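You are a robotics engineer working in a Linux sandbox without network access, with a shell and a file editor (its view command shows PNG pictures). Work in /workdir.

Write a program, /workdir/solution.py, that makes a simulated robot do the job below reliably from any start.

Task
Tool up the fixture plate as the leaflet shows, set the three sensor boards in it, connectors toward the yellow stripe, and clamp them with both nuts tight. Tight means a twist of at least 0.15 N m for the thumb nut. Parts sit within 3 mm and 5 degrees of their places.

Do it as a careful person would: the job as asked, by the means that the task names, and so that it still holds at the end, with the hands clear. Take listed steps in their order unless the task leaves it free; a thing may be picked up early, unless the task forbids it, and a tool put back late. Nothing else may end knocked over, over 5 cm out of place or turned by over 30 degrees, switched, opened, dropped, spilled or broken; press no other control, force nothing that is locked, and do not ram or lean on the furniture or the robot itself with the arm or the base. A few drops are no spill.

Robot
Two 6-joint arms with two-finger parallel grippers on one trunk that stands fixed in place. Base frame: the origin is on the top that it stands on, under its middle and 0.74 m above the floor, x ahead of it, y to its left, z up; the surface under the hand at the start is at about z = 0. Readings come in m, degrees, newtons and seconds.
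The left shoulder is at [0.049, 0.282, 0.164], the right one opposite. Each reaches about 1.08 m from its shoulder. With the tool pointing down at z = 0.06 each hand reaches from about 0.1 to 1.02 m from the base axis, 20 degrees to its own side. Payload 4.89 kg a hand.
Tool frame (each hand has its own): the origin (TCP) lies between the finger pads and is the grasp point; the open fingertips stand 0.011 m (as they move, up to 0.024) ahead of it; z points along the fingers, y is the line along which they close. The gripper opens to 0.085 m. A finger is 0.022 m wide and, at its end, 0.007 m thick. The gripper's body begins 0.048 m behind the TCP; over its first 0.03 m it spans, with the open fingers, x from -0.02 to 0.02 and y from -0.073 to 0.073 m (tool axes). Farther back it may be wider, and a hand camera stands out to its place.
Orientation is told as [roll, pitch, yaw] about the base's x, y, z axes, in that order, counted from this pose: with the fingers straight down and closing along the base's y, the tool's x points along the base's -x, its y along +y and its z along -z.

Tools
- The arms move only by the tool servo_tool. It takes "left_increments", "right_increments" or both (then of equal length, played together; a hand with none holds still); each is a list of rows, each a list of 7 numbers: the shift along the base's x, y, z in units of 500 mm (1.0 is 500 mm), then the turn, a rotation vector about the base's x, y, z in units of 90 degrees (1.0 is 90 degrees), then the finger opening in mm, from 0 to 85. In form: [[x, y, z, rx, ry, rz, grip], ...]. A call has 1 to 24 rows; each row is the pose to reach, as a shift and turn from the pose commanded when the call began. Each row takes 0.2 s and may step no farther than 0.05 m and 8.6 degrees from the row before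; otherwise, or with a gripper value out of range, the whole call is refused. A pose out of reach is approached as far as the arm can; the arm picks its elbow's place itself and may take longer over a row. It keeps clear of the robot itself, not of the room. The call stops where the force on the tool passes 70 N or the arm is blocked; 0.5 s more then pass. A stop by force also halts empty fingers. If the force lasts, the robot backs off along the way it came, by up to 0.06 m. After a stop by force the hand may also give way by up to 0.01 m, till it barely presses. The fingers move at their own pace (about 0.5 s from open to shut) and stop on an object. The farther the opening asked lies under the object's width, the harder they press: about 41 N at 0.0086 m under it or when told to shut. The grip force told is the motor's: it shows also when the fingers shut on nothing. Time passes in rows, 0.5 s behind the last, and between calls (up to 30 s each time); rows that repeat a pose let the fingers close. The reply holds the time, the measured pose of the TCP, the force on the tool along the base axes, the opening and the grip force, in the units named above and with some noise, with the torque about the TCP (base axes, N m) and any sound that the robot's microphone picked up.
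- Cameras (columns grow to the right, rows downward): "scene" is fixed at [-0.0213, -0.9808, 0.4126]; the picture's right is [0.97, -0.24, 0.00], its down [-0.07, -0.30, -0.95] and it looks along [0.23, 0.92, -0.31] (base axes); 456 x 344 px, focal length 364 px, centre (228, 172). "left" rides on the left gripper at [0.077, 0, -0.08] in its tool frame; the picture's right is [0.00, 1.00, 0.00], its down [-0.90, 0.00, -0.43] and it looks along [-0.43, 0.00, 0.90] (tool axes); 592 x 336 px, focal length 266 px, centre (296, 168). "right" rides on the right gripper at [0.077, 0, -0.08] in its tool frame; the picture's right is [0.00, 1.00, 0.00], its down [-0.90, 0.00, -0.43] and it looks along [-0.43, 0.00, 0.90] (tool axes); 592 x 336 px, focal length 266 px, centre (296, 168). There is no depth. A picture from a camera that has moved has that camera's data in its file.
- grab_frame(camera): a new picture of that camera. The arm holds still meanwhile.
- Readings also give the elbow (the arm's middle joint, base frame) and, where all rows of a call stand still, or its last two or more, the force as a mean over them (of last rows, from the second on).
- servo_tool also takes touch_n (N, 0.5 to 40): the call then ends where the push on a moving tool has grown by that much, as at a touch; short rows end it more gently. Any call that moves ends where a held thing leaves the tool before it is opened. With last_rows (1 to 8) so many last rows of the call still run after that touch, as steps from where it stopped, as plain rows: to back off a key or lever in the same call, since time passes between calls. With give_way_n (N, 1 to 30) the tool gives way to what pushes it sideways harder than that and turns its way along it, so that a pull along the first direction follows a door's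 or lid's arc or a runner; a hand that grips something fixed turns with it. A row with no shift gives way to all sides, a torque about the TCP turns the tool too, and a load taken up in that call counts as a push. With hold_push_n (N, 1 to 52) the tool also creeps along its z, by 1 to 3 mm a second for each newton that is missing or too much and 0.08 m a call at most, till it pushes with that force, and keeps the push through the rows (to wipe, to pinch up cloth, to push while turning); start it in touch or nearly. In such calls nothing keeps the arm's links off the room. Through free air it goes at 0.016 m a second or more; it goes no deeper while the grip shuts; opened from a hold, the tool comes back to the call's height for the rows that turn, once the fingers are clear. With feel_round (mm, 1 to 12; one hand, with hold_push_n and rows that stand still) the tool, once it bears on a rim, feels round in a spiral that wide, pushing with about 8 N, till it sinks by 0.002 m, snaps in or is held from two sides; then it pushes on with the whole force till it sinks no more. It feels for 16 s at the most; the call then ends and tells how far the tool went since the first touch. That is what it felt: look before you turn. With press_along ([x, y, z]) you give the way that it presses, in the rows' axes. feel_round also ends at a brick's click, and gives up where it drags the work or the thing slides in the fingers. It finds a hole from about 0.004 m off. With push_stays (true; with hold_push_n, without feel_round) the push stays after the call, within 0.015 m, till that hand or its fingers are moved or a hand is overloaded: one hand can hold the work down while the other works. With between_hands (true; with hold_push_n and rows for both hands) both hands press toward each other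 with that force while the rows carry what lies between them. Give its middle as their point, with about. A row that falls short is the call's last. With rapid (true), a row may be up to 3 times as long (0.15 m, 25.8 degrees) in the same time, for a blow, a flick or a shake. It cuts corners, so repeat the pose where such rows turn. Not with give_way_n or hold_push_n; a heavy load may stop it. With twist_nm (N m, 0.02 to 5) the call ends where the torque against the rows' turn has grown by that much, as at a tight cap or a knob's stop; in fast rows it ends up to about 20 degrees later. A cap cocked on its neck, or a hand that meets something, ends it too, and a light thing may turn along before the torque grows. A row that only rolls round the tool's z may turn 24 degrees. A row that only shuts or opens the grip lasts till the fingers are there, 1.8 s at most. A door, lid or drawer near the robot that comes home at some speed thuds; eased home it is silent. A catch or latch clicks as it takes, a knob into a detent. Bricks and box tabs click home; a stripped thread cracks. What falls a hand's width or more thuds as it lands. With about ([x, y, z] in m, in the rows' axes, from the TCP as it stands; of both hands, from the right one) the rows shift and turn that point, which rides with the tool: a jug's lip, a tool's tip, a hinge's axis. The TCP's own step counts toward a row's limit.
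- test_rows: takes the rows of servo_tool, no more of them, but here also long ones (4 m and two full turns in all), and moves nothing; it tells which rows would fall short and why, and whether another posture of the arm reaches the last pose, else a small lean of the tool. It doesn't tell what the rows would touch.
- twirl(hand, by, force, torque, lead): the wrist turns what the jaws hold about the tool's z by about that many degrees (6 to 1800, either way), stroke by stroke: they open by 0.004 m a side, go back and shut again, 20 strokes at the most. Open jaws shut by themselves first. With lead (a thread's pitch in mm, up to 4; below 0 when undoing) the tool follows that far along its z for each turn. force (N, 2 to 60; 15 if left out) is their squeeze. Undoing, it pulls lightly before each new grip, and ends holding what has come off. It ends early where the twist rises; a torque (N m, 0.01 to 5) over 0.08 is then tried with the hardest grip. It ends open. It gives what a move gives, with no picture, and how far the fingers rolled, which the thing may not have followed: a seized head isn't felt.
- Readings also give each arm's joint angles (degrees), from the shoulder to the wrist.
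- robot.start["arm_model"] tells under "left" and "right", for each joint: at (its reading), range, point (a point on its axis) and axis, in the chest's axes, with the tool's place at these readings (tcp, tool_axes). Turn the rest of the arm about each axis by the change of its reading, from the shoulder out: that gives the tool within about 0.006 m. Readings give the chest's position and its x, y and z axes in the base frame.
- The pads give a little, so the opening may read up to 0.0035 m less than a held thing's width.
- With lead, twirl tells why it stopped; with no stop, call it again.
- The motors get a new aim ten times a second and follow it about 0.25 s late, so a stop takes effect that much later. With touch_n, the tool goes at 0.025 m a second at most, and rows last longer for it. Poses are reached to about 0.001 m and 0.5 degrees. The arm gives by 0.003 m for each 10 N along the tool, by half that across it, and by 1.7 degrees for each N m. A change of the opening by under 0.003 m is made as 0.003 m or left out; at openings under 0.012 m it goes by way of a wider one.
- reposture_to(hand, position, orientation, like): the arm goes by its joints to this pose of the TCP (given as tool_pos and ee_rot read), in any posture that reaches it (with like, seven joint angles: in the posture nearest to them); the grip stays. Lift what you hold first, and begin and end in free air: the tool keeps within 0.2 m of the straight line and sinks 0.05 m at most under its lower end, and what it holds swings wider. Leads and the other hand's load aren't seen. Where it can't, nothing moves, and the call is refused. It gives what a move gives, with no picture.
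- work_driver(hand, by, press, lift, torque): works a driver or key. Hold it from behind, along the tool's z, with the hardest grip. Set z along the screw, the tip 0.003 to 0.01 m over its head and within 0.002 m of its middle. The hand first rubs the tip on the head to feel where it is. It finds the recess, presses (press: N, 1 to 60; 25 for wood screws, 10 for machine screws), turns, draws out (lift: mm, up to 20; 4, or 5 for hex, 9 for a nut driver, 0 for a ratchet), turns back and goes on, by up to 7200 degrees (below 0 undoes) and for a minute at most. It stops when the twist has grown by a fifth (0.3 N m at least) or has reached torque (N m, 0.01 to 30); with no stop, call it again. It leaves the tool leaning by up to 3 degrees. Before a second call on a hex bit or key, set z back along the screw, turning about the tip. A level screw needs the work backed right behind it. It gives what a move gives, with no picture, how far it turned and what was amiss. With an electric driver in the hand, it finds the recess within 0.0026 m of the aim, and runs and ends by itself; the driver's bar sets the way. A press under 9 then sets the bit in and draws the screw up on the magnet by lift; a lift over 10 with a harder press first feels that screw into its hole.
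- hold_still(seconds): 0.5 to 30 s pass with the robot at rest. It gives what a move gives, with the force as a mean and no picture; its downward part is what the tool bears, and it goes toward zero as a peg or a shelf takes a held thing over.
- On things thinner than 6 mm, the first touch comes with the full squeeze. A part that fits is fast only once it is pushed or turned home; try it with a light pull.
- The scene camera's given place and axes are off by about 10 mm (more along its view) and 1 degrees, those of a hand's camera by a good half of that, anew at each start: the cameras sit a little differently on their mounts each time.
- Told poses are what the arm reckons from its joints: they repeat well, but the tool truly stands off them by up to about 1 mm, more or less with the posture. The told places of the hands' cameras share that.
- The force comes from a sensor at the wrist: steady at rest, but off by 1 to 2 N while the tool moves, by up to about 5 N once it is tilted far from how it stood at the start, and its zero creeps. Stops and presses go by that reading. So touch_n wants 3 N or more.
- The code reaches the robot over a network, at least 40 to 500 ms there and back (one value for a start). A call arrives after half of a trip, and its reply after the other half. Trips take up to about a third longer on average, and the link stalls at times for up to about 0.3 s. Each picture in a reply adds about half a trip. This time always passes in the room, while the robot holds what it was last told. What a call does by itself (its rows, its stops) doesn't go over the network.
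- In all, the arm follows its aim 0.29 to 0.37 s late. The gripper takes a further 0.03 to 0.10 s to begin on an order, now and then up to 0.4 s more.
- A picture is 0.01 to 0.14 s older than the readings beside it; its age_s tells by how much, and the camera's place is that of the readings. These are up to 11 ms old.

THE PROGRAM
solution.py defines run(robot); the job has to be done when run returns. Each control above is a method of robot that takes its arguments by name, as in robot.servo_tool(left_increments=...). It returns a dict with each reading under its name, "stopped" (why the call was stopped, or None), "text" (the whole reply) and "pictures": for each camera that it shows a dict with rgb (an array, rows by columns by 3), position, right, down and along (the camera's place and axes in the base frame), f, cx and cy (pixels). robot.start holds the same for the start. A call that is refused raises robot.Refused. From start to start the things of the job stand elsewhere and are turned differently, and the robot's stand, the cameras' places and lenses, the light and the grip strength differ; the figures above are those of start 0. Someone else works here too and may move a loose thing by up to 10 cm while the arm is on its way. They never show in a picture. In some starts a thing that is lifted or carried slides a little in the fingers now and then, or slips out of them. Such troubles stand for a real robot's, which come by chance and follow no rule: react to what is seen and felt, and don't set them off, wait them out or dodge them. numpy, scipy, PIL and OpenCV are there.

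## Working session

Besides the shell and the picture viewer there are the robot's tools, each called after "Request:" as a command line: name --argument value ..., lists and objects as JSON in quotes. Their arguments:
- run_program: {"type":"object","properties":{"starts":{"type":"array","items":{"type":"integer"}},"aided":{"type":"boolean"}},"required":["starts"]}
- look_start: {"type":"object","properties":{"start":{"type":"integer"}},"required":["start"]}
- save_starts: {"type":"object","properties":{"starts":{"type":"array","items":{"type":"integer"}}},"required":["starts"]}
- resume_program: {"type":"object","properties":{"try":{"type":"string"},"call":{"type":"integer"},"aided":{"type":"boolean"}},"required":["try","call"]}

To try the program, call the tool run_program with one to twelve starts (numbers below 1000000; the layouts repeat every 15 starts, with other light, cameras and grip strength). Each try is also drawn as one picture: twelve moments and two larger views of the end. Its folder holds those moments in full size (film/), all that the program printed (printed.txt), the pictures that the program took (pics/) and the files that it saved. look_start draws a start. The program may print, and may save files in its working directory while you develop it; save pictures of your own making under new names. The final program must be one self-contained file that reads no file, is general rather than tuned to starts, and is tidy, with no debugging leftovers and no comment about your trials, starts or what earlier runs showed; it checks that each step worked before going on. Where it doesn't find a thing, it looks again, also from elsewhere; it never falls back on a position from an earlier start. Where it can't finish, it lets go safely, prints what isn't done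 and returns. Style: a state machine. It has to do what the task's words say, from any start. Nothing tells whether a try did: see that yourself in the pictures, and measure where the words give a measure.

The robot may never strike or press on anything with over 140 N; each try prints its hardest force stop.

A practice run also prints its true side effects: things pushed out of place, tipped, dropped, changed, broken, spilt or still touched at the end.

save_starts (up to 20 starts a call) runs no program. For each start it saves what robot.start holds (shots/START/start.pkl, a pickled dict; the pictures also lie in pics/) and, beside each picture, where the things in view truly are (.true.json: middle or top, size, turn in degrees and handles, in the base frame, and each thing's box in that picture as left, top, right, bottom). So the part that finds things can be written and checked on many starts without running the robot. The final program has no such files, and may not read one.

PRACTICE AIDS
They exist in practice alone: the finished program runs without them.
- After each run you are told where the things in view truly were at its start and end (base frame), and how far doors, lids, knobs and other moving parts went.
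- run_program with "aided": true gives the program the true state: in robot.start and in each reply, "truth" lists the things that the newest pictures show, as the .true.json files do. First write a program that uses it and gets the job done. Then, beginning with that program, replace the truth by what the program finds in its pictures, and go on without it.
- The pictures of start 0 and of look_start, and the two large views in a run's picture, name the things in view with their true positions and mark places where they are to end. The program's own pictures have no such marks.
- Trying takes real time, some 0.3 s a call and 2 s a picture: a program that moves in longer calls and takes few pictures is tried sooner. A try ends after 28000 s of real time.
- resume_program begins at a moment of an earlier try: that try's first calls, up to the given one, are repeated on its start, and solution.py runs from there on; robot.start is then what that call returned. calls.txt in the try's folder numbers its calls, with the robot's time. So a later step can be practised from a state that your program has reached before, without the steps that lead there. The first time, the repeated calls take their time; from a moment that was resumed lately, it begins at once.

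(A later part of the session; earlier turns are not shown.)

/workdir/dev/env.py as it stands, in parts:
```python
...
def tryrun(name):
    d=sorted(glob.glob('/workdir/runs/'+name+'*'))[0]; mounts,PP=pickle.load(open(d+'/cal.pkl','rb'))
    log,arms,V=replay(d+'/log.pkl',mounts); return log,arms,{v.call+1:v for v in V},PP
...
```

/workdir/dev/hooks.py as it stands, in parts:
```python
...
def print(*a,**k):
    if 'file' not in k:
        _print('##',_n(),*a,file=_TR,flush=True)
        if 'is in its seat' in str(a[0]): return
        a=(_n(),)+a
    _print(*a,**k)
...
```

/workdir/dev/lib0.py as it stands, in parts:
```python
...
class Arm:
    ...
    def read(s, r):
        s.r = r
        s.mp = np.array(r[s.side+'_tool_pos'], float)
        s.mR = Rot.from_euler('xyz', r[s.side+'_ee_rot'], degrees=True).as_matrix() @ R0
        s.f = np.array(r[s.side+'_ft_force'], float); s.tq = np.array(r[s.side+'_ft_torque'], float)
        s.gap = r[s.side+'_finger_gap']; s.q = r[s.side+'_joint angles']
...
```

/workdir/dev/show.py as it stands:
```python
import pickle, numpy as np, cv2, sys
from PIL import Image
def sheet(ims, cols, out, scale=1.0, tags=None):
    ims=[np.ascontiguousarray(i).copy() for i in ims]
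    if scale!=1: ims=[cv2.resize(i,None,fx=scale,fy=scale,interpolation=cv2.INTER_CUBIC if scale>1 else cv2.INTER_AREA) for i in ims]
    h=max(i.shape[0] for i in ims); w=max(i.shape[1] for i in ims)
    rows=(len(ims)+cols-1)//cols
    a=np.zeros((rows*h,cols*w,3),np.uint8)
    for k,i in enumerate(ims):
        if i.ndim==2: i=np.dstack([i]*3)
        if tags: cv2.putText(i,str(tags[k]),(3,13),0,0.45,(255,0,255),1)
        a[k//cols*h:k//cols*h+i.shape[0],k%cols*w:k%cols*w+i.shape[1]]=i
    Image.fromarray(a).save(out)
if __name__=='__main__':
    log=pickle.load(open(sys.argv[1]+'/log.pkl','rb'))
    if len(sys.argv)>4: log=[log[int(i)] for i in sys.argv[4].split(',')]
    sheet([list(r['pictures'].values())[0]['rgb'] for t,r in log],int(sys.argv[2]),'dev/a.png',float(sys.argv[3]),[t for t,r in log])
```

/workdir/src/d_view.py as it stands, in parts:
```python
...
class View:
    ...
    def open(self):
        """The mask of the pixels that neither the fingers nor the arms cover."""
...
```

```bash
cd /workdir && cat dev/build.sh dev/hooks.py dev/rec.py dev/env.py dev/loc.py dev/sub.py dev/rerun.py dev/mk_samples.py
```

```text
#!/bin/bash
# build.sh [extra dev files...] | build.sh final
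cd /workdir
if [ "$1" = final ]; then cat src/[a-z]_*.py > solution.py
else cat src/[a-z]_*.py dev/hooks.py "$@" dev/rec.py > solution.py; fi
python3 -m py_compile solution.py && wc -l solution.py; python3 -m pyflakes solution.py 2>/dev/null | head

import time as _time, pickle as _pickle
np.set_printoptions(precision=2,suppress=True,linewidth=200)
def fmt(T): return '(%.1f %.1f %.1f|y%.1f t%.1f)'%(*(T[:3,3]*1000),yaw_of(T),tilt_of(T))
def _d(a,b):
    d=difference(a,b); return '[%.1f %.1f %.1f|%.1f %.1f %.1f]'%(*(d[:3]*1000),*np.degrees(d[3:]))
_TR=open('trace.txt','w'); _JOB=[]
def _n():
    return len(getattr(_JOB[0].robot,'log',[])) if _JOB else 0
def trace(*a): print(_n(),*a,file=_TR,flush=True)
_print=print
def print(*a,**k):
    if 'file' not in k:
        _print('##',_n(),*a,file=_TR,flush=True)
        if 'is in its seat' in str(a[0]): return
        a=(_n(),)+a
    _print(*a,**k)
def _state(name):
    f=getattr(Job,name)
    @functools.wraps(f)
    def g(self):
        if not _JOB: _JOB.append(self)
        t=_time.process_time(); r=f(self); t=_time.process_time()-t; s=''
        if name=='choose' and r.__name__ in('approach','inspect') and self.pick.grip:
            p,q=self.pick,self.goal; s='%s %s %s w%d o%d lean%d c%d+%d -> %s %s'%(p.part.kind,fmt(p.part.frame),p.arm.side,p.grip.width*1000,p.opening*1000,tilt_of(p.frame@p.grip.tool@DOWN),p.cost,q.cost,'SEAT' if q.seat else 'ASIDE',fmt(q.frame))
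            if not q.seat and r.__name__=='approach': _print(_n(),s)
        if name in('grasp','carry','insert','screw_down','set_down'): s='gap %.1f F %s %s'%(self.arm.gap*1000,self.arm.force,self.arm.stopped or '')
        if name in('take_stock','search'): s=' '.join('%s%s'%(p.kind,fmt(p.frame)) for p in self.world.loose())
        if name=='take_stock': _pickle.dump(({a.side:a.mount for a in self.arms},{a.side:a.plate for a in self.arms}),open('cal.pkl','wb'))
        trace(name,'%.1fs'%t if t>1 else '',s); return r
    setattr(Job,name,g)
for _k in 'survey calibrate take_stock search inspect choose approach grasp carry insert release screw_down verify set_down dropped recover retighten audit finish'.split(): _state(_k)
_FITS=[]; _DEPTH=[]
_fi=Fit.__init__
def _fit_init(self,*a,**k):
    _fi(self,*a,**k); _FITS.append((self.support,self.count,self.frame)); del _FITS[:-40]
Fit.__init__=_fit_init
def _sup(frame=None):
    c=[f for f in _FITS if frame is not None and np.allclose(f[2],frame,atol=1e-7)] or _FITS
    f=max(c,key=lambda f:f[0]); return 'sup %.2f n %d'%f[:2]
def _wrapf(name,show):
    f=globals()[name]
    def g(*a,**k):
        _FITS.clear(); _DEPTH.append(1); r=f(*a,**k); _DEPTH.pop()
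        if not _DEPTH: trace('   ',name,show(r,*a,**k))
        _FITS.clear(); return r
    globals()[name]=g
_wrapf('measure_loose',lambda r,w,p,v:'%d views %s %s'%(len(v),_sup(r),'NONE' if r is None else _d(r,p.frame)))
_wrapf('plate_offset',lambda r,w,v,l:'%s %s'%(_sup(),_d(r@w.plate,w.plate)))
_wrapf('measure_held',lambda r,p,h,v,height_known=False:'%s %s'%(_sup(v.tool@r),_d(r,h)))
_wrapf('sits',lambda r,w,p,pl,v:'%s %s %s'%(r,_sup(),_d(max(_FITS,key=lambda f:f[0])[2],pl)))
_lower=Job.lower
def _low(self,target,*a,**k):
    r=_lower(self,target,*a,**k); trace('    lower',_d(self.arm.tool,target),self.arm.force,(self.arm.stopped or '')[:30]); return r
Job.lower=_low

_follow=Arm.follow
def _fol(self,targets,**o):
    a=self.tool; r=_follow(self,targets,**o)
    if 'feel_round' in o: trace('    feel',_d(self.tool,a),self.force,{k:v for k,v in self.robot.log[-1][2].items() if not k.startswith(('left','right','chest')) and k not in('text','truth','pictures')})
    return r
Arm.follow=_fol

import pickle as _pk, traceback as _tb
class _Rec:
    def __init__(s, robot):
        s._r=robot; s.start=robot.start; s.Refused=robot.Refused; s.log=[('start',{},robot.start)]
    def __getattr__(s, name):
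        f=getattr(s._r,name)
        def call(**kw):
            try: r=f(**kw)
            except s.Refused as e:
                s.log.append((name,kw,{'refused':str(e)})); print('REFUSED',name,e); raise
            s.log.append((name,kw,r)); return r
        return call
_run=run
def run(robot):
    rec=_Rec(robot)
    try: _run(rec)
    finally: _pk.dump(rec.log,open('log.pkl','wb'))
import pickle, sys, glob, json, time
sys.path.insert(0,'/workdir/dev')
from show import sheet
for _f in sorted(glob.glob('/workdir/src/[a-y]_*.py')): exec(compile(open(_f).read(),_f,'exec'))
np.set_printoptions(precision=4,suppress=True,linewidth=200)
NOMINAL=pose((0.077,0,-0.08),Rotation.from_euler('xyz',[-25.5,0,90],degrees=True).as_matrix())
class FakeArm:
    def __init__(s,side): s.side=side; s.mount=NOMINAL.copy(); s.table_colour=np.float32([100,140,170])
def reading(a,s): return pose(a[s+'_tool_pos'],Rotation.from_euler('xyz',a[s+'_ee_rot'],degrees=True).as_matrix())@DOWN
def load(path):
    arms={s:FakeArm(s) for s in('left','right')}; out=[]
    for t,r in pickle.load(open(path,'rb')):
        s=r['side']; v=View(list(r['pictures'].values())[0],arms[s],reading(r['arm'],s),r['arm'][s+'_finger_gap']); v.tag=t; v.truth=r.get('truth'); out.append(v)
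    return arms,out
def draw(view,shape,frame,scale=5,size=None,others=(),width=2.5):
    m=Matches(view,shape,frame,width,others); px=view.project(apply(frame,m.edges[:,:3]))[0]
    allp=view.project(apply(frame,shape.skin(1)))[0]
    c=(allp.min(0)+allp.max(0))/2; h=(allp.max(0)-allp.min(0))/2+8 if size is None else np.array(size)/2
    o=c-h; W=(2*h*scale).astype(int)
    im=cv2.warpAffine(view.rgb,np.array([[scale,0,-o[0]*scale],[0,scale,-o[1]*scale]],float),tuple(W),flags=cv2.INTER_CUBIC)
    for p,f,s in zip(px,m.found,m.strength):
        cv2.circle(im,tuple(((p-o)*scale).round().astype(int)),1,(0,255,0),-1)
        if s>3: cv2.circle(im,tuple(((f-o)*scale).round().astype(int)),1,(255,0,255),-1)
    return im
def fmt(T): return '(%.1f %.1f %.1f | yaw %.2f tilt %.2f)'%(*(T[:3,3]*1000),yaw_of(T),tilt_of(T))
def loadlog(run,mounts=None):
    path=sorted(glob.glob(f'/workdir/runs/{run}*/log.pkl'))[0] if not str(run).endswith('.pkl') else run
    log=pickle.load(open(path,'rb')); arms={s:FakeArm(s) for s in('left','right')}; V=[]; last=log[0][2]
    if mounts:
        for s in arms: arms[s].mount=mounts[s]
    for i,(n,kw,r) in enumerate(log):
        if 'left_tool_pos' in r: last=r
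        if n=='grab_frame' and kw['camera'] in arms:
            s=kw['camera']; v=View(r['pictures'][s],arms[s],reading(last,s),last[s+'_finger_gap']); v.call=i; v.truth=r.get('truth'); v.reply=last; V.append(v)
    return log,arms,V
M0=pickle.load(open('/workdir/data/mount0.pkl','rb'))
KIND={'support pin':'pin','stop block':'block','sensor board':'board','spacer sleeve':'sleeve','hold-down bar':'bar','thumb nut':'nut'}
class Replay:
    class Refused(Exception): pass
    def __init__(s,start): s.start=start
def replay(path,mounts=None,upto=None):
    log=pickle.load(open(path,'rb')); rb=Replay(log[0][2]); arms={s:Arm(rb,s) for s in('left','right')}
    arms['left'].other,arms['right'].other=arms['right'],arms['left']; V=[]
    for s in arms:
        if mounts: arms[s].mount=mounts[s]
    last=log[0][2]
    for i,(n,kw,r) in enumerate(log[:upto]):
        if 'left_tool_pos' in r:
            last=r
            for a in arms.values(): a.note(r)
        if n=='grab_frame' and kw['camera'] in arms:
            rb.grab_frame=lambda camera,r=r: r
            v=arms[kw['camera']].look(); v.call=i; v.truth=r.get('truth'); v.reply=last; V.append(v)
    return log,arms,V
def layout(L):
    d=sorted(p for p in glob.glob(f'/workdir/runs/0[12][019]_start{L}/cal.pkl'))[-1][:-7]
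    mounts,PP=pickle.load(open(d+'cal.pkl','rb')); log,arms,V=replay(d+'log.pkl',mounts)
    truth=[]
    for t in [t for v in V for t in v.truth or []]+json.load(open('/workdir/data/truth.json'))[str(L)]:
        if not any(u['name']==t['name'] and np.linalg.norm(np.subtract(u['centre'],t['centre']))<0.004 for u in truth): truth.append(t)
    P=flat(*((PP['left']+PP['right'])/2)[:2,3],PLATE_TOP,(yaw_of(PP['left'])+yaw_of(PP['right']))/2)
    return arms,V,P,truth
def hmap(H):
    im=cv2.applyColorMap((np.sqrt(H/0.29)*255).astype(np.uint8),cv2.COLORMAP_TURBO)[...,::-1]; return np.ascontiguousarray(im)
def terr(kind,T,u):
    c=apply(T,[0,0,u['size'][2]/2 if kind!='board' else 0.0063]); d=(c-np.array(u['centre']))*1000
    return d, 0 if kind in ROUND else wrap(yaw_of(T)-u['yaw']-90,180 if kind=='bar' else 360), tilt_of(T)-u['tilt']
def tryrun(name):
    d=sorted(glob.glob('/workdir/runs/'+name+'*'))[0]; mounts,PP=pickle.load(open(d+'/cal.pkl','rb'))
    log,arms,V=replay(d+'/log.pkl',mounts); return log,arms,{v.call+1:v for v in V},PP
def tframe(u):
    kind=KIND[u['name']]; return flat(*u['centre'],u['yaw']+90)@pose((0,0,-(u['size'][2]/2 if kind!='board' else 0.0063)))
def tnear(v,kind,p):
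    c=[u for u in v.truth or [] if KIND.get(u['name'])==kind]
    return min(c,key=lambda u:np.linalg.norm(np.subtract(u['centre'],p))) if c else None
def crop(v,shape,frame,scale=5,half=32,others=()):
    im=draw(v,shape,frame,scale,(2*half,2*half),others); return im
def unpack(p,PP=None):
    a=FakeArm(p['side']); a.mount=p['mount']; a.plate=PP and PP[p['side']]
    v=View(dict(rgb=p['rgb'],f=p['f'],cx=p['c'][0],cy=p['c'][1]),a,p['tool'],p['gap'],p['bulk']); v.balance=p['balance']; v.call=p['call']; return v
def cut(v,p,half=0.04,size=150,im=None):
    px,d=v.project(np.array(p,float)); s=size/2/(half*v.focal/d)
    return cv2.warpAffine(v.rgb if im is None else im,np.array([[s,0,size/2-px[0]*s],[0,s,size/2-px[1]*s]]),(size,size),flags=cv2.INTER_CUBIC)
def light_world(L):
    """arms and world of a layout without its pictures"""
    import os
    path=f'/workdir/data/light{L}.pkl'
    if not os.path.exists(path):
        WW=pickle.load(open('/workdir/data/worlds.pkl','rb')); arms,V,P,truth=layout(L); w=World(P); w.parts=[Part(k,f) for k,f in WW[L][1]]; w.learn(V)
        pickle.dump((arms['left'].robot.start,{s:a.mount for s,a in arms.items()},P,WW[L][1],w.scenery,w.table()),open(path,'wb'))
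    start,mounts,P,parts,scenery,table=pickle.load(open(path,'rb')); rb=Replay(start); A=[Arm(rb,s) for s in('left','right')]; A[0].other,A[1].other=A[1],A[0]
    for a in A: a.mount=mounts[a.side]; a.plate=P; a.angles=a.kinematics.joints(a.rest); a.aim=a.tool=a.rest
    w=World(P); w.parts=[Part(k,f) for k,f in parts]; w.scenery=scenery; w.table=lambda: table
    return A,w
"""loc.py wide|close [sample numbers]: tests locate on the drop samples"""
exec(open('/workdir/dev/env.py').read())
S=pickle.load(open('data/drops.pkl','rb')); mode=sys.argv[1]; ims=[]; tags=[]; rng=np.random.default_rng(0)
def world_for(s):
    w=World(s['plate']); w.parts=[Part(k,f) for k,f,_ in s['parts']]; w.scenery=s['scenery'].astype(np.float32); return w
def outline(v,kind,T,half,size=150,others=()):
    c=apply(T,SHAPES[kind].middle); im=cut(v,c,half,size); px,d=v.project(c); k=size/2/(half*v.focal/d)
    for p in edges_in_view(v,SKETCHES[kind],T,others)[1]: cv2.circle(im,((p-px)*k+size/2).round().astype(int).tolist(),0,(255,0,255),-1)
    return im
for i in [int(a) for a in sys.argv[2:]] or range(len(S)):
    s=S[i]; w=world_for(s); kind=s['kind']; c=np.array(s['truth']['centre']); V=[unpack(p) for p in s[mode]]; t=time.time()
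    area=footprint([(SHAPES['pin'],pose(s['at']))],0.22) if mode=='wide' else footprint([(SHAPES['pin'],pose(c+rng.normal(0,0.004,3)))],0.012)
    for e in s['extra']:
        if mode=='wide' and np.linalg.norm(e-c)>0.04: area&=~footprint([(SHAPES['pin'],pose(e))],0.02)
    R=locate(w,kind,V,area)
    def d(r): return '%.0f/%.2f e%.1f t%.0f'%(r.evidence,r.agreement,np.linalg.norm(apply(r.frame,SHAPES[kind].middle)-c)*1000,tilt_of(r.frame))
    rest=[r for r in R[1:] if np.linalg.norm(apply(r.frame,SHAPES[kind].middle)-apply(R[0].frame,SHAPES[kind].middle))>0.003 or np.degrees(np.arccos(np.clip(r.frame[:3,2]@R[0].frame[:3,2],-1,1)))>15 or (kind not in ROUND and angle_between(r.frame,R[0].frame)>15)]
    print(i,kind,'t%d'%s['truth']['tilt'],'%.0fs'%(time.time()-t),'|',d(R[0]) if R else None,'| next',d(rest[0]) if rest else None,flush=True)
    if R: ims.append(outline(V[0],kind,R[0].frame,{'board':0.06,'bar':0.17,'block':0.045}.get(kind,0.025))); tags.append(i)
sheet(ims,9,'dev/%s.png'%mode,1.0,tags)
def sub(p,a,b):
    p='/workdir/src/'+[f for f in __import__('os').listdir('/workdir/src') if f.startswith(p)][0]
    s=open(p).read(); assert s.count(a)==1,(p,a,s.count(a)); open(p,'w').write(s.replace(a,b))
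"""Feeds a logged run's replies to the current code: python3 dev/rerun.py runs/X [last call]"""
import sys,pickle,os,glob,numpy as np
d=os.path.abspath(sorted(glob.glob('/workdir/runs/'+sys.argv[1]+'*'))[0]); LOG=pickle.load(open(d+'/log.pkl','rb')); os.chdir('/tmp')
exec(open('/workdir/dev/env.py').read()); exec(compile(open('/workdir/src/z_main.py').read(),'z_main','exec')); exec(compile(open('/workdir/dev/hooks.py').read(),'hooks','exec'))
class Done(Exception): pass
class Player:
    class Refused(Exception): pass
    def __init__(s,last): s.start=LOG[0][2]; s.log=[LOG[0]]; s.last=last
    def __getattr__(s,name):
        def call(**kw):
            if len(s.log)>=min(s.last,len(LOG)): raise Done('end')
            n,k,r=LOG[len(s.log)]
            if n!=name or set(k)!=set(kw): raise Done('diverged at %d: %s vs logged %s'%(len(s.log),name,n))
            s.log.append(LOG[len(s.log)])
            if 'refused' in r: raise s.Refused(r['refused'])
            return r
        return call
job=Job(Player(int(sys.argv[2]) if len(sys.argv)>2 else 10**9))
try: job.run()
except Done as e: _print(e)
"""Packs the drop samples of run 024 (and older accidental drops) into data/drops.pkl"""
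exec(open('/workdir/dev/env.py').read())
out=[]
def pack(v): return dict(rgb=v.rgb,f=v.focal,c=v.centre+0.5,side=v.arm.side,tool=v.tool,gap=v.reply[v.arm.side+'_finger_gap'],bulk=v.robot_bulk,balance=v.balance,mount=v.arm.mount,call=v.call+1)
for d in sorted(glob.glob('runs/024_*/samples.pkl')):
    name=d.split('/')[1]; log,arms,V,PP=tryrun(name)
    for s in pickle.load(open(d,'rb')):
        n0,n1,n2=s['calls']; s['name']='%s:%d'%(name[9:],n0); s['PP']=PP
        s['wide']=[pack(v) for k,v in V.items() if n0<k<=n1]; s['close']=[pack(v) for k,v in V.items() if n1<k<=n2]
        c=[tnear(v,s['kind'],s['truth']['centre']) for k,v in V.items() if n1<k<=n2]; c=[u for u in c if u]
        if c and np.linalg.norm(np.subtract(c[-1]['centre'],s['truth']['centre']))<0.03: s['truth']=c[-1]
        out.append(s)
    del log,V
pickle.dump(out,open('data/drops.pkl','wb')); print(len(out))
```

```bash
cd /workdir && cat dev/exp_drop.py | sed -n 1,200p; grep -v "^[0-9]* *\(choose\|approach\)" runs/024_start27*/trace.txt | tail -70
```

```text
import os as _os, re as _re
_START=int((_re.findall(r'start(\d+)',_os.getcwd()) or ['-1'])[-1]); trace('cwd',_os.getcwd())
_KIND={'support pin':'pin','stop block':'block','sensor board':'board','spacer sleeve':'sleeve','hold-down bar':'bar','thumb nut':'nut'}
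_STAGE={16:0,18:5,19:9,20:12,24:15,27:-1}.get(_START,0); _rng=np.random.default_rng(abs(_START)); _SAMPLES=[]
_choose=Job.choose
def _take(self,part):
    self.pick=next(Planner(self.world,part,self.refused).picks((self.arm,self.arm.other),seating_grips(part.kind)),None)
    if self.pick is None: return False
    for _ in range(2):
        if self.approach().__name__=='grasp': break
    else: return False
    if self.grasp().__name__!='carry': return False
    arm=self.arm
    if self.pick.way_out.any(): arm.move(pose(self.pick.way_out+MM*UP)@arm.aim,0.004)
    arm.move(pose(0.015*part.up)@arm.aim,0.008); return True
def _drops(self):
    w=self.world; on_plate=0; todo=list(w.loose()); _rng.shuffle(todo); nxt=w.open_seats()[0].kind
    todo.sort(key=lambda p:(p.kind=='bar' and nxt!='bar',p.kind!=nxt)); extra=[]
    for part in todo[:11]:
        if not _take(self,part): continue
        arm=self.arm; load=apply(self.held,part.shape.skin(0.008)); rel=self.relief(part); ok=False
        for _ in range(60):
            if on_plate<5 or part.kind=='bar': p=apply(w.plate,[_rng.uniform(-0.06,0.06),_rng.uniform(-0.13,0.13) if part.kind!='bar' else 0.02,0])
            else: p=np.array([_rng.uniform(0.2,0.55),_rng.uniform(-0.3,0.4),0])
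            if part.kind!='bar' and any(np.hypot(*(p[:2]-e[:2]))<0.07 for e in extra): continue
            if on_plate>=5 and part.kind!='bar' and w.relief(part).heights[cells_of(p+np.array([[a,b,0] for a in(-.04,0,.04) for b in(-.04,0,.04)]))].max()>0: continue
            goal=hand_pose((p[0],p[1],_rng.uniform(0.125,0.14)),_rng.uniform(-120,120))
            if room_for(arm,[goal],rel)>0.04 and travel(arm,goal,rel,load): ok=True; break
        if not ok: trace('no place'); self.recover()(); continue
        before=[(t['name'],t['centre']) for t in (self.robot.grab_frame(camera=arm.side).get('truth') or [])]
        arm.grip(arm.gap+0.008); self.held=None; arm.move(raised(arm.aim,0.05)); w.parts.remove(part); n0=_n()
        self.look_around(np.append(p[:2],0.03),0.30,4,pitch=15.0); n1=_n()
        known=[q.middle for q in w.parts]+extra
        cands=[t for n,kw,r in self.robot.log[n0:] for t in r.get('truth') or [] if _KIND.get(t['name'])==part.kind and all(np.linalg.norm(np.subtract(t['centre'],k))>0.008 for k in known)]
        if not cands: trace('not seen',part.kind); continue
        t=min(cands[::-1],key=lambda t:round(np.linalg.norm(np.subtract(t['centre'][:2],p[:2])),2)); c=np.array(t['centre'],float)
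        self.look_around(c+_rng.normal(0,0.004,3),0.30 if part.kind=='bar' else 0.20,5,_rng.uniform(0,90),28.0)
        _SAMPLES.append(dict(kind=part.kind,at=p,calls=(n0,n1,_n()),truth=t,plate=w.plate,parts=[(q.kind,q.frame,q.seat is not None) for q in w.parts],extra=list(extra),scenery=w.scenery.astype(np.float16)))
        _print(part.kind,np.round(p[:2],3),t['centre'],t['tilt']); _pickle.dump(_SAMPLES,open('samples.pkl','wb'))
        extra.append(c); on_plate+=c[2]>0.04
        w.scenery=np.maximum(w.scenery,footprint([(SHAPES['nut'],pose(c))],0.03 if part.kind in('block','board') else 0.005)*np.float32(c[2]+0.015))
    return self.finish
def _nuts(self):
    w=self.world; part=w.loose('nut')[0]
    plans=[p for q in w.loose('nut') if (p:=Planner(w,q,[]).to_seat(self.arms))]
    _,self.pick,self.goal=min(plans,key=lambda p:p[0]); self.arm=self.pick.arm; part=self.pick.part
    self.approach(); self.grasp(); self.carry(); arm=self.arm
    def say(tag): trace(tag,_d(arm.tool,target),arm.force,arm.torque,(arm.stopped or '')[28:90])
    view=arm.look(); self.held=measure_held(part,self.held,view)
    target=plate_offset(w,view,w.things(part)+[(part.shape,view.tool@self.held)])@self.goal.frame@inverse(self.held)
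    for off,ang,feel,roll in [(0,0,0,60),(0,0,0,120),(0,0,1,120),(1.5,0,0,120),(1.5,90,0,120),(2.5,180,0,120),(2.5,270,0,120),(2.5,180,1,120),(2.5,270,1,120),(3.5,45,0,120),(3.5,45,1,120),(3.5,225,1,120),(1.5,180,0,120),(1.5,270,0,120)]:
        trace('--- off',off,ang,'feel',feel,'roll',roll)
        t=pose(off*MM*turn('z',ang)[:3,0])@target
        arm.move(raised(t,0.014),0.005); arm.move(raised(t,0.0),0.0025,touch_n=8.0); say('touch')
        if feel: arm.follow([arm.aim]*2,hold_push_n=9.0,feel_round=4.0); say('feel')
        a=arm.aim; arm.follow([a@turn('z',r) for r in range(20,roll+1,20)],hold_push_n=8.0); say('roll')
        a=arm.aim; arm.follow([raised(a,z*MM) for z in (1,2,3,4,5)],touch_n=5.0); say('pull')
        if arm.stopped:
            a=arm.aim; arm.follow([a@turn('z',-r) for r in range(20,roll+61,20)]); say('unroll')
            a=arm.aim; arm.follow([raised(a,z*MM) for z in (1,2,3,4,5,6)],touch_n=5.0); say('pull2')
            if arm.stopped:
                a=arm.aim; arm.follow([a@turn('z',-r) for r in range(20,121,20)]); a=arm.aim; arm.follow([raised(a,z*MM) for z in (1,2,3,4,5,6)],touch_n=5.0); say('pull3')
        arm.move(raised(arm.aim,0.006),0.005); arm.move(raised(target,0.02),0.005); trace('gap',arm.gap)
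        measure_held(part,self.held,arm.look(),True)
    self.recover()(); return _drops(self)
@functools.wraps(_choose)
def _ch(self):
    if _STAGE<0: return _nuts(self)
    if sum(s.part is not None for s in self.world.seats)>=_STAGE and self.held is None: return _drops(self)
    return _choose(self)
Job.choose=_ch
165 roll [1.6 1.2 14.8|-0.2 -0.3 -119.8] [-1.5 -1.2  8.7] [-0.09  0.09  0.03] 
166 pull [2.1 2.6 15.6|0.0 -0.0 -119.8] [0.4 1.  0.5] [-0.15  0.06  0.  ] 
168 gap 0.0
169     measure_held sup 0.56 n 10 [0.4 -0.0 0.0|0.0 -0.0 0.0]
169 --- off 3.5 45 feel 1 roll 120
171 touch [2.1 2.3 14.8|-0.1 -0.0 -0.2] [0.2 0.  1.7] [-0.03  0.08  0.02] : the force on the tool changed by as much as was asked; the c
172     feel [1.9 4.2 0.0|-0.2 0.1 0.0] [-5.  -0.3  8.8] {'stopped': None, 'time_s': 418.9, 'the left tool went since the first touch': [0.0018, 0.0039, -0.0001]}
172 feel [4.0 6.5 14.8|-0.3 0.1 -0.2] [-5.  -0.3  8.8] [ 0.05  0.05 -0.02] 
173 roll [5.8 6.5 14.6|-0.7 -0.5 -120.1] [ 0.2 -2.4  8. ] [-0.06 -0.05  0.04] 
174 pull [5.6 7.4 16.3|-0.7 -0.3 -120.2] [-0.3  0.5  0.6] [-0.08 -0.05  0.01] 
176 gap 0.0
177     measure_held sup 0.53 n 13 [5.3 -0.0 0.1|0.0 0.1 0.0]
177 --- off 3.5 225 feel 1 roll 120
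179 touch [-2.4 -2.0 14.7|-0.1 -0.0 -0.2] [0.7 0.3 2. ] [0.01 0.06 0.01] : the force on the tool changed by as much as was asked; the c
180     feel [2.1 2.8 -0.2|-0.2 0.1 -0.1] [-4.4  1.2  9.8] {'stopped': None, 'time_s': 447.6, 'the left tool went since the first touch': [0.002, 0.0025, 0.0]}
180 feel [-0.3 0.8 14.5|-0.3 0.1 -0.3] [-4.4  1.2  9.8] [-0.03  0.05  0.  ] 
181 roll [0.6 0.5 14.2|-0.2 -0.4 -119.9] [-1.3  1.9  7.9] [ 0.07 -0.04  0.03] 
182 pull [1.0 1.0 16.1|-0.2 -0.4 -120.0] [-0.6 -0.6  0.6] [ 0.07 -0.08 -0.01] 
184 gap 0.0
185     measure_held sup 0.57 n 13 [1.8 0.0 0.0|-0.0 0.0 0.0]
185 --- off 1.5 180 feel 0 roll 120
187 touch [-0.7 -0.1 14.1|-0.0 -0.3 -0.4] [0.3 0.8 1.8] [-0.16 -0.06  0.01] : the force on the tool changed by as much as was asked; the c
188 roll [-0.6 0.1 13.8|-0.1 -0.0 -120.2] [1.1 3.6 7.8] [-0.1   0.06  0.01] 
189 pull [-1.9 0.3 15.8|-0.1 0.1 -120.2] [0.1 0.4 0.9] [-0.05  0.02 -0.01] 
191 gap 0.0
192     measure_held sup 0.54 n 9 [0.4 -0.0 -0.0|0.0 0.0 -0.0]
192 --- off 1.5 270 feel 0 roll 120
194 touch [0.1 -1.3 14.0|-0.0 -0.1 0.1] [0.4 0.7 1.4] [-0.09  0.04  0.02] : the force on the tool changed by as much as was asked; the c
195 roll [-0.6 -0.9 13.7|-0.3 0.3 -119.8] [-4.1  3.3  8.2] [-0.01 -0.06  0.03] 
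196 pull [-0.2 -1.6 13.6|-0.2 0.2 -119.8] [-0.4 -0.2  1.7] [-0.06 -0.06  0.  ] : the force on the tool changed by as much as was asked; the c
197 unroll [-0.4 -1.5 13.6|0.3 -0.1 60.1] [0.  0.8 0.2] [-0.12  0.01  0.  ] 
198 pull2 [-0.5 -1.5 20.0|0.3 -0.1 60.0] [0.3 0.  0.6] [ 0.    0.05 -0.01] 
200 gap 0.0
201     measure_held sup 0.67 n 15 [2.8 0.0 0.0|-0.0 0.0 -0.0]
201 recover  
## 201 A nut slipped out of the fingers.
203 dropped  
205     measure_loose 1 views sup 0.94 n 31 [1.2 0.7 0.0|0.0 0.0 -0.0]
207     lower [0.3 0.2 -0.1|-0.2 0.1 -0.1] [0.7 0.3 0.5] 
208 grasp  gap 14.0 F [0.4 0.2 0.7] 
256     measure_loose 1 views sup 0.00 n 0 NONE
## 256 A pin does not show under the hand.
259     measure_loose 1 views sup 0.00 n 0 NONE
## 259 A pin does not show under the hand.
262     measure_loose 1 views sup 0.92 n 31 [0.0 0.3 0.0|-0.0 0.0 -0.0]
264     lower [0.3 -0.3 0.1|0.0 0.1 -0.1] [-0.6  0.5 -0.3] 
265 grasp  gap 14.0 F [-0.3  0.5 -0.4] 
300     measure_loose 1 views sup 0.93 n 104 [-0.0 -0.2 -0.1|-0.0 -0.0 -0.4]
302     lower [0.2 -0.0 -0.4|-0.2 -0.2 0.2] [-0.1  0.2 -0.6] 
303 grasp  gap 60.0 F [-0.1  0.2 -0.4] 
348     measure_loose 1 views sup 0.64 n 29 [0.5 0.5 -0.0|-0.0 -0.0 -0.0]
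350     lower [0.2 0.2 0.2|-0.0 -0.2 -0.0] [-0.4  0.   0.9] 
351 grasp  gap 26.0 F [-0.4 -0.1  0.8] 
402     measure_loose 1 views sup 0.94 n 127 [0.1 0.5 -1.0|0.4 0.3 0.1]
404     lower [-0.2 0.2 0.5|0.2 0.0 0.3] [ 0.1  0.2 -0.5] 
405 grasp  gap 32.0 F [ 0.2  0.2 -0.8] 
441     measure_loose 1 views sup 0.91 n 104 [0.1 0.5 -0.1|0.0 -0.0 0.0]
443     lower [0.1 -0.5 -0.3|-0.3 -0.1 0.0] [ 0.   0.3 -0.1] 
444 grasp  gap 60.0 F [ 0.2  0.3 -0.8] 
485     measure_loose 1 views sup 0.91 n 105 [-0.6 -0.5 -0.1|-0.0 0.0 -0.3]
487     lower [-0.0 -0.0 0.3|-0.0 -0.1 -0.1] [ 0.2  0.6 -0.5] 
488 grasp  gap 60.0 F [ 0.3  0.5 -0.2] 
489 no place
489 recover 1.8s 
490     lower [0.1 -0.3 0.2|-0.1 -0.1 0.0] [0.2 0.7 0.5] stopped in row 10 (right hand)
492 set_down  gap 70.8 F [ 0.1  0.4 -1.1] 
## 492 The right hand did not get to a block.
## 492 The right hand did not get to a block.
## 492 Not done: 3 x pin not set, 6 x block not set, 3 x board not set, 2 x sleeve not set, 1 x bar not set, 2 x nut not set
492 finish  
```

```bash
cd /workdir && python3 dev/loc.py close
```

```text
0 pin t90 2s | 14/0.48 e1.0 t85 | next 3/0.29 e8.3 t177
1 nut t3 2s | 21/0.74 e1.8 t6 | next 12/0.39 e3.6 t169
2 nut t180 2s | 5/0.32 e1.9 t59 | next 5/0.32 e7.6 t59
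3 sleeve t0 1s | 28/0.87 e0.6 t1 | next 13/0.50 e3.2 t90
4 block t180 5s | 66/0.85 e0.7 t178 | next 52/0.67 e1.6 t6
5 block t0 5s | 97/0.90 e1.2 t1 | next 75/0.91 e1.6 t179
6 block t0 3s | 98/0.89 e0.5 t0 | next 80/0.90 e0.7 t178
7 board t9 4s | 5/0.29 e23.9 t171 | next 5/0.29 e23.9 t171
8 board t12 4s | 117/0.85 e2.2 t9 | next 10/0.30 e9.6 t8
9 board t164 4s | 67/0.78 e0.3 t165 | next 67/0.78 e0.3 t165
10 nut t58 2s | 20/0.54 e1.7 t59 | next 7/0.36 e4.8 t51
11 sleeve t0 1s | 29/0.87 e1.5 t0 | next 14/0.51 e2.0 t89
12 sleeve t0 1s | 31/0.94 e1.1 t0 | next 19/0.61 e2.7 t89
13 sleeve t0 1s | 30/0.90 e0.7 t0 | next 14/0.51 e3.2 t90
14 nut t90 2s | 11/0.42 e8.0 t95 | next 7/0.34 e9.5 t92
15 nut t90 2s | 11/0.41 e8.5 t92 | next 10/0.40 e0.7 t92
16 bar t180 4s | 75/0.51 e23.7 t179 | next 11/0.29 e8.7 t178
17 nut t95 2s | 22/0.59 e0.9 t95 | next 6/0.33 e6.3 t92
18 nut t58 2s | 12/0.42 e1.3 t59 | next 3/0.29 e3.9 t58
19 pin t90 2s | 19/0.59 e0.9 t85 | next 7/0.37 e10.5 t91
20 pin t90 2s | 11/0.44 e0.5 t89 | next 7/0.35 e7.7 t172
21 block t0 4s | 87/0.88 e1.5 t1 | next 73/0.89 e1.5 t179
22 nut t3 2s | 14/0.43 e6.7 t175 | next 9/0.38 e3.0 t57
23 board t0 3s | -3/0.22 e22.7 t170 | next -3/0.23 e18.2 t3
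24 block t0 3s | 97/0.87 e1.0 t1 | next 86/0.89 e1.0 t179
```

```bash
cd /workdir && grep -v "^[0-9]* *\(choose\|approach\)" runs/024_start27*/trace.txt | cut -c1-150 | sed -n 1,75p
```

```text
0 cwd /workdir/runs/024_start27
51 survey 5.8s 
85 calibrate 4.1s 
85 take_stock 16.8s block(412.0 -4.0 -0.0|y18.7 t0.0) pin(298.1 -574.4 0.0|y0.0 t0.0) block(352.5 231.3 -0.0|y139.4 t0.0) block(444.9 206.9 0.1|y-43.3
87     measure_loose 1 views sup 0.72 n 31 [-0.1 0.3 -0.0|0.0 -0.0 -0.0]
89     lower [-0.2 -0.2 -0.1|-0.0 0.0 -0.1] [-0.7  1.2  0.4] 
90 grasp  gap 25.6 F [-0.8  1.2  0.6] 
93 carry  gap 25.6 F [0.2 0.  0.1] 
94     measure_held sup 0.73 n 20 [-0.4 0.0 -0.1|-0.0 -0.2 0.0]
94     plate_offset sup 0.94 n 98 [0.3 -0.3 0.0|0.0 0.0 -0.0]
94 --- off 0 0 feel 0 roll 60
96 touch [-0.1 0.4 6.0|-0.2 -0.2 0.2] [-0.4 -0.1  0.6] [ 0.02 -0.08  0.04] : the force on the tool changed by as much as was asked; the c
97 roll [0.0 0.3 5.8|-0.2 -0.0 -59.9] [-0.7  1.9  7.6] [0.04 0.03 0.04] 
98 pull [0.0 0.3 5.9|-0.1 0.0 -60.0] [ 0.4  0.5 -0.1] [0.   0.06 0.03] : the force on the tool changed by as much as was asked; the c
99 unroll [-0.1 0.3 6.0|-0.1 0.0 59.8] [ 0.1 -0.2  0.7] [0.02 0.01 0.02] 
100 pull2 [0.1 0.4 11.7|-0.1 0.0 59.9] [-0.2  0.6 -0.3] [-0.08 -0.02  0.  ] 
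102 gap 0.0252
103     measure_held sup 0.70 n 18 [0.1 0.0 -0.0|-0.0 -0.4 0.0]
103 --- off 0 0 feel 0 roll 120
105 touch [0.1 0.1 6.1|0.1 -0.2 0.1] [0.5 0.  1.9] [0.02 0.05 0.04] : the force on the tool changed by as much as was asked; the c
106 roll [0.3 0.1 5.7|-0.1 0.2 -119.8] [-1.   1.9  8.4] [-0.03 -0.04  0.04] 
107 pull [0.3 0.1 5.7|0.0 0.2 -120.0] [ 0.3  3.2 -2.3] [-0.19 -0.16  0.03] 
109 gap 0.0
110     measure_held sup 0.54 n 9 [0.8 0.0 -0.0|-0.0 0.0 -0.0]
110 --- off 0 0 feel 1 roll 120
112 touch [-0.4 -0.4 17.3|-0.2 0.0 -0.1] [0.4 0.  1.5] [-0.02  0.02  0.02] : the force on the tool changed by as much as was asked; the c
113     feel [-4.8 0.2 -0.3|-0.1 -0.3 0.0] [ 1.9 -3.6  7.6] {'stopped': None, 'time_s': 276.5, 'the left tool went since the first touch': [-0.0049, 0
113 feel [-5.2 -0.2 17.0|-0.3 -0.3 -0.1] [ 1.9 -3.6  7.6] [-0.12 -0.04  0.01] 
114 roll [-5.7 2.0 16.8|0.3 -0.4 -119.8] [1.4 1.4 9.3] [0.08 0.02 0.04] 
115 pull [-6.7 2.2 18.8|0.2 -0.4 -119.9] [ 0.1  0.5 -0.2] [-0.06  0.01  0.  ] 
117 gap 0.0
118     measure_held sup 0.60 n 15 [5.8 0.0 0.1|-0.0 0.1 -0.0]
118 --- off 1.5 0 feel 0 roll 120
120 touch [0.1 -0.5 16.8|0.1 -0.0 0.0] [-0.1  0.   1.6] [-0.02  0.    0.01] : the force on the tool changed by as much as was asked; the c
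121 roll [-0.2 -0.9 16.7|-0.6 0.1 -119.8] [-4.   0.7  7.5] [-0.05  0.12  0.04] 
122 pull [1.0 -0.9 18.2|-0.2 0.6 -120.0] [0.8 0.  0.5] [0.01 0.12 0.  ] 
124 gap 0.0
125     measure_held sup 0.53 n 7 [-0.9 -0.0 0.0|0.0 -0.0 0.0]
125 --- off 1.5 90 feel 0 roll 120
127 touch [0.2 0.9 16.6|-0.1 -0.0 -0.3] [-0.4  0.   1. ] [-0.03 -0.05  0.02] : the force on the tool changed by as much as was asked; the c
128 roll [0.4 1.1 16.3|-0.4 -0.6 -119.9] [ 0.1 -0.9  6.9] [ 0.   -0.05  0.02] 
129 pull [0.0 1.8 17.7|-0.6 -0.4 -119.9] [-0.6  0.3  0.6] [-0.05 -0.09 -0.01] 
131 gap 0.0
132     measure_held sup 0.63 n 8 [-1.2 0.0 -0.0|-0.0 -0.0 -0.0]
132 --- off 2.5 180 feel 0 roll 120
134 touch [-2.0 -0.1 16.3|-0.3 -0.1 0.0] [0.6 0.1 2.2] [-0.03 -0.03  0.01] : the force on the tool changed by as much as was asked; the c
135 roll [-1.5 1.1 16.2|0.2 0.2 -119.7] [2.7 3.2 9.5] [0.08 0.04 0.04] 
136 pull [-2.9 0.5 17.2|0.0 0.2 -119.9] [0.2 0.2 0.4] [-0.03  0.04  0.01] 
138 gap 0.0
139     measure_held sup 0.61 n 10 [0.9 0.0 0.0|-0.0 -0.0 -0.0]
139 --- off 2.5 270 feel 0 roll 120
141 touch [-0.4 -2.8 16.0|0.1 -0.1 -0.2] [-0.2  0.8  1.7] [-0.05 -0.03  0.02] : the force on the tool changed by as much as was asked; the c
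142 roll [-1.0 -2.7 15.7|-0.3 0.4 -120.5] [-3.8  3.2  8.4] [-0.01 -0.02  0.03] 
143 pull [-0.5 -2.9 17.3|-0.2 0.2 -120.4] [-0.2  0.1  0.8] [-0.02 -0.04  0.  ] 
145 gap 0.0
146     measure_held sup 0.56 n 10 [0.5 0.0 0.0|-0.0 0.0 -0.0]
146 --- off 2.5 180 feel 1 roll 120
148 touch [-1.9 -0.1 15.9|-0.2 -0.1 0.0] [0.3 0.  1.5] [-0.03 -0.05  0.01] : the force on the tool changed by as much as was asked; the c
149     feel [5.0 -0.5 -0.1|0.2 -0.0 -0.0] [-2.2  6.2  9.4] {'stopped': None, 'time_s': 350.2, 'the left tool went since the first touch': [0.0052, -0
149 feel [3.1 -0.6 15.8|0.1 -0.1 0.0] [-2.2  6.2  9.4] [0.02 0.05 0.01] 
150 roll [1.4 -2.4 15.3|-0.6 0.2 -119.9] [-6.3  1.5  9.7] [0.05 0.06 0.04] 
151 pull [3.0 -1.8 17.5|-0.4 0.2 -120.0] [0.1 0.2 0.4] [-0.03  0.02  0.  ] 
153 gap 0.0
154     measure_held sup 0.54 n 9 [0.8 0.0 0.0|-0.0 0.0 -0.0]
154 --- off 2.5 270 feel 1 roll 120
156 touch [0.0 -1.8 15.5|0.0 0.2 -0.2] [0.5 0.7 1.5] [-0.12  0.05  0.01] : the force on the tool changed by as much as was asked; the c
157     feel [-1.8 2.1 0.0|-0.4 -0.1 -0.1] [ 0.  -3.4  8.3] {'stopped': None, 'time_s': 379.1, 'the left tool went since the first touch': [-0.002, 0.
157 feel [-1.8 0.3 15.5|-0.4 0.1 -0.3] [ 0.  -3.4  8.3] [-0.13  0.01 -0.03] 
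158 roll [-1.7 2.6 15.2|-0.4 -0.7 -120.0] [2.2 0.8 8.6] [0.02 0.04 0.03] 
159 pull [-1.8 2.8 17.3|-0.4 -0.6 -119.9] [-0.1  0.4  0.4] [-0.06 -0.01 -0.01] 
161 gap 0.0
162     measure_held sup 0.56 n 10 [0.8 0.0 0.0|-0.0 0.0 -0.0]
162 --- off 3.5 45 feel 0 roll 120
164 touch [1.7 2.0 15.4|-0.1 -0.0 -0.3] [-0.5  0.   1.1] [-0.04 -0.06  0.01] : the force on the tool changed by as much as was asked; the c
165 roll [1.6 1.2 14.8|-0.2 -0.3 -119.8] [-1.5 -1.2  8.7] [-0.09  0.09  0.03] 
```

View /workdir/dev/close.png

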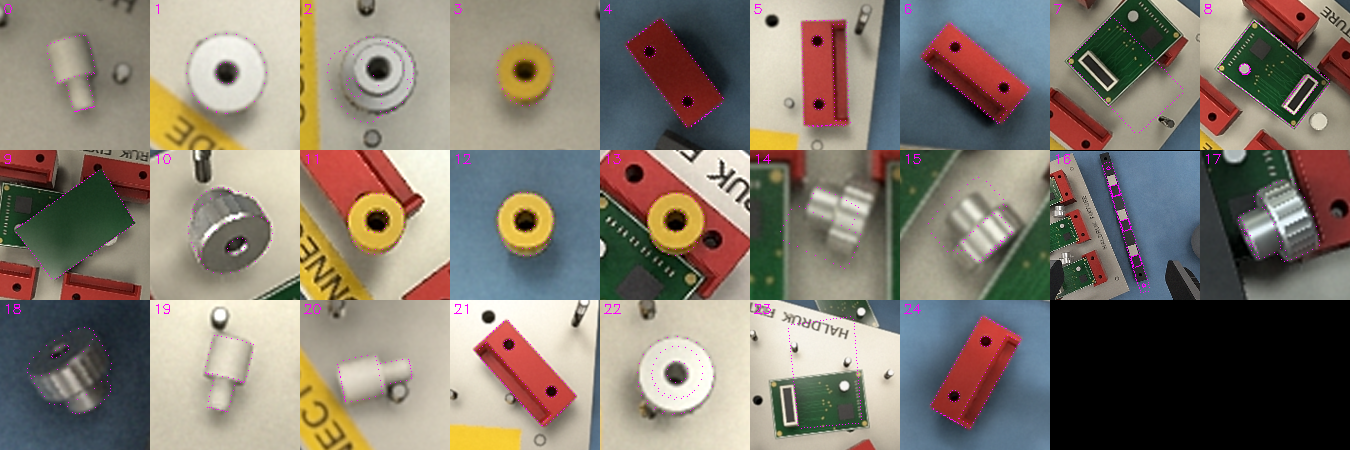

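```bash
cd /workdir && ls runs | tail -22 | tr '\n' ' '; for d in runs/023_start*; do echo "== $d"; grep -n -A14 "choose.* bar(\|choose .*bar (" $d/trace.txt | cut -c1-130 | grep -v "^--" | grep "measure\|sits\|##\|lower" | head -9; done
```

```text
021_start2 021_start5 021_start9 022_start0 023_start1 023_start10 023_start11 023_start12 023_start2 023_start3 023_start4 023_start5 023_start6 023_start7 023_start8 023_start9 024_start16 024_start18 024_start19 024_start20 024_start24 024_start27 == runs/023_start1
== runs/023_start10
== runs/023_start11
== runs/023_start12
== runs/023_start2
299-399     measure_loose 2 views sup 0.60 n 162 [-0.5 0.0 -0.0|-0.0 -0.0 0.2]
302-401     measure_loose 1 views sup 0.53 n 52 NONE
303-## 401 A bar does not show under the hand.
305-411     measure_loose 2 views sup 0.54 n 145 NONE
306-## 411 A bar is not where it was.
311-435     measure_loose 2 views sup 0.59 n 158 [-5.6 -1.2 -0.0|-0.0 -0.0 0.0]
314-437     measure_loose 1 views sup 0.54 n 53 NONE
315-## 437 A bar does not show under the hand.
317-447     measure_loose 2 views sup 0.58 n 155 [-0.2 -0.1 -0.1|-0.0 -0.0 0.0]
== runs/023_start3
== runs/023_start4
== runs/023_start5
== runs/023_start6
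310-431     measure_loose 2 views sup 0.79 n 218 [1.1 -0.0 0.1|-0.0 -0.0 -0.0]
313-434     measure_loose 1 views sup 0.81 n 77 [-0.2 0.1 0.0|-0.0 0.0 -0.0]
315-436     lower [0.2 0.0 -0.2|-0.0 -0.3 -0.3] [-0.1  0.7 -0.2] 
318-441     measure_held sup 0.31 n 23 [0.0 0.0 0.0|0.0 0.0 0.0]
321-444     lower [0.4 3.5 7.2|0.8 -0.0 0.1] [ 0.1  1.  -2.1] stopped in row 3 (left hand): 
322-445     sits False sup 0.43 n 24 [-0.3 0.0 6.4|5.0 -0.5 -0.1]
324-447     sits False sup 0.26 n 12 [-0.1 0.7 5.0|-2.2 0.3 2.1]
325-## 447 A bar stopped 7.6 mm above its seat.
326-## 447 A bar did not go into its seat.
== runs/023_start7
254-356     measure_loose 2 views sup 0.95 n 285 [-0.7 0.6 0.0|0.0 0.0 0.2]
257-358     measure_loose 1 views sup 0.83 n 81 [0.1 -0.2 0.0|-0.0 -0.0 -0.0]
259-360     lower [0.1 0.0 -0.2|-0.2 0.1 -0.1] [-0.8  0.2  1. ] 
262-365     measure_held sup 0.73 n 34 [0.2 -0.0 0.5|-0.0 0.1 -0.2]
264-367     lower [-0.0 -0.2 -0.3|-0.1 0.0 -0.0] [-1.   0.8 -0.9] stopped in row 14 (right hand)
267-370     sits True sup 0.51 n 43 [0.5 0.7 -1.0|0.4 0.6 0.1]
268-## 370 A bar is in its seat.
== runs/023_start8
336-445     measure_loose 2 views sup 0.86 n 230 [-0.9 0.8 -0.1|-0.0 -0.0 0.2]
339-447     measure_loose 1 views sup 0.94 n 89 [0.3 0.1 0.0|0.0 -0.0 -0.1]
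341-449     lower [0.1 0.6 0.1|-0.2 -0.1 0.1] [-0.1 -0.1  0.5] 
344-453     measure_held sup 0.68 n 31 [0.1 0.0 0.5|0.0 0.1 0.0]
347-456     lower [0.1 -0.0 18.6|-0.3 -0.3 -0.6] [ 0.   0.1 -1.9] stopped in row 3 (right hand):
348-457     sits False sup 0.25 n 14 [-0.3 -0.6 2.3|-0.3 0.3 -0.5]
352-461     sits True sup 0.54 n 44 [-0.8 -0.1 -0.8|-0.3 -0.1 0.1]
== runs/023_start9
```

```bash
cd /workdir && sed -n 340,362p runs/023_start8/trace.txt | cut -c1-170; cat > dev/a.py <<'E'
exec(open('/workdir/dev/env.py').read())
out=[]
for name,calls in [('023_start2',[396,399,401,437]),('023_start6',[431,434,441,445]),('023_start7',[356,358,365,370]),('023_start8',[445,447,453,457,461])]:
    log,arms,V,PP=tryrun(name)
    for c in calls:
        c=min(V,key=lambda k:abs(k-c)); v=V[c]
        out.append((name,dict(rgb=v.rgb,f=v.focal,c=v.centre+0.5,side=v.arm.side,tool=v.tool,gap=v.reply[v.arm.side+'_finger_gap'],bulk=v.robot_bulk,balance=v.balance,mount=v.arm.mount,call=c),PP,v.truth))
    del log,V
pickle.dump(out,open('data/bars.pkl','wb'))
sheet([p['rgb'] for _,p,_,_ in out],4,'dev/a.png',0.75,[n[4:]+':%d'%p['call'] for n,p,_,_ in out]); print([bool(t) for *_,t in out])
E
python3 dev/a.py
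```

```text
447 approach  
449     lower [0.1 0.6 0.1|-0.2 -0.1 0.1] [-0.1 -0.1  0.5] 
450 grasp  gap 22.0 F [-1.1 -0.4  1.5] 
452 carry  gap 22.0 F [-0.2 -0.1 -1.8] 
453     measure_held sup 0.68 n 31 [0.1 0.0 0.5|0.0 0.1 0.0]
453     plate_offset sup 0.96 n 60 [-0.5 -1.0 0.0|0.0 0.0 0.1]
453     INJECT [-2.39  0.72  0.  ]
456     lower [0.1 -0.0 18.6|-0.3 -0.3 -0.6] [ 0.   0.1 -1.9] stopped in row 3 (right hand):
457     sits False sup 0.25 n 14 [-0.3 -0.6 2.3|-0.3 0.3 -0.5]
458     feel [1.9 0.8 -18.6|0.5 0.3 0.6] [ 0.1 -0.1 -1.5] {'stopped': 'stopped in row 2 (right hand): it sank and bears again, or is held from two sides; the commanded po
458 insert  gap 22.0 F [ 0.1 -0.1 -1.5] stopped in row 2 (right hand): it sank and bears again, or is held from two sides; the commanded pose is now the measured one
460 release  
461     sits True sup 0.54 n 44 [-0.8 -0.1 -0.8|-0.3 -0.1 0.1]
## 461 A bar is in its seat.
461 verify  
461 choose  
463     sits True sup 0.54 n 99 [-0.4 -0.0 0.0|-0.1 -1.2 0.2]
463     sits True sup 0.93 n 111 [-1.1 1.3 -0.7|-0.0 -0.7 0.2]
463     sits True sup 0.94 n 113 [-1.1 -0.4 -0.8|0.3 -1.5 0.2]
463     sits True sup 0.93 n 110 [0.1 -0.6 -0.9|0.0 -0.4 0.3]
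463     sits True sup 0.88 n 55 [-1.0 1.4 -1.8|0.3 1.7 -0.8]
463     sits True sup 0.89 n 66 [-0.1 1.6 -2.2|0.3 -2.2 0.1]
463     sits True sup 0.95 n 68 [-0.9 0.1 -1.3|0.3 0.9 0.5]
[True, True, True, True, True, True, True, True, True, True, True, True, True, True, True, True, True]
```

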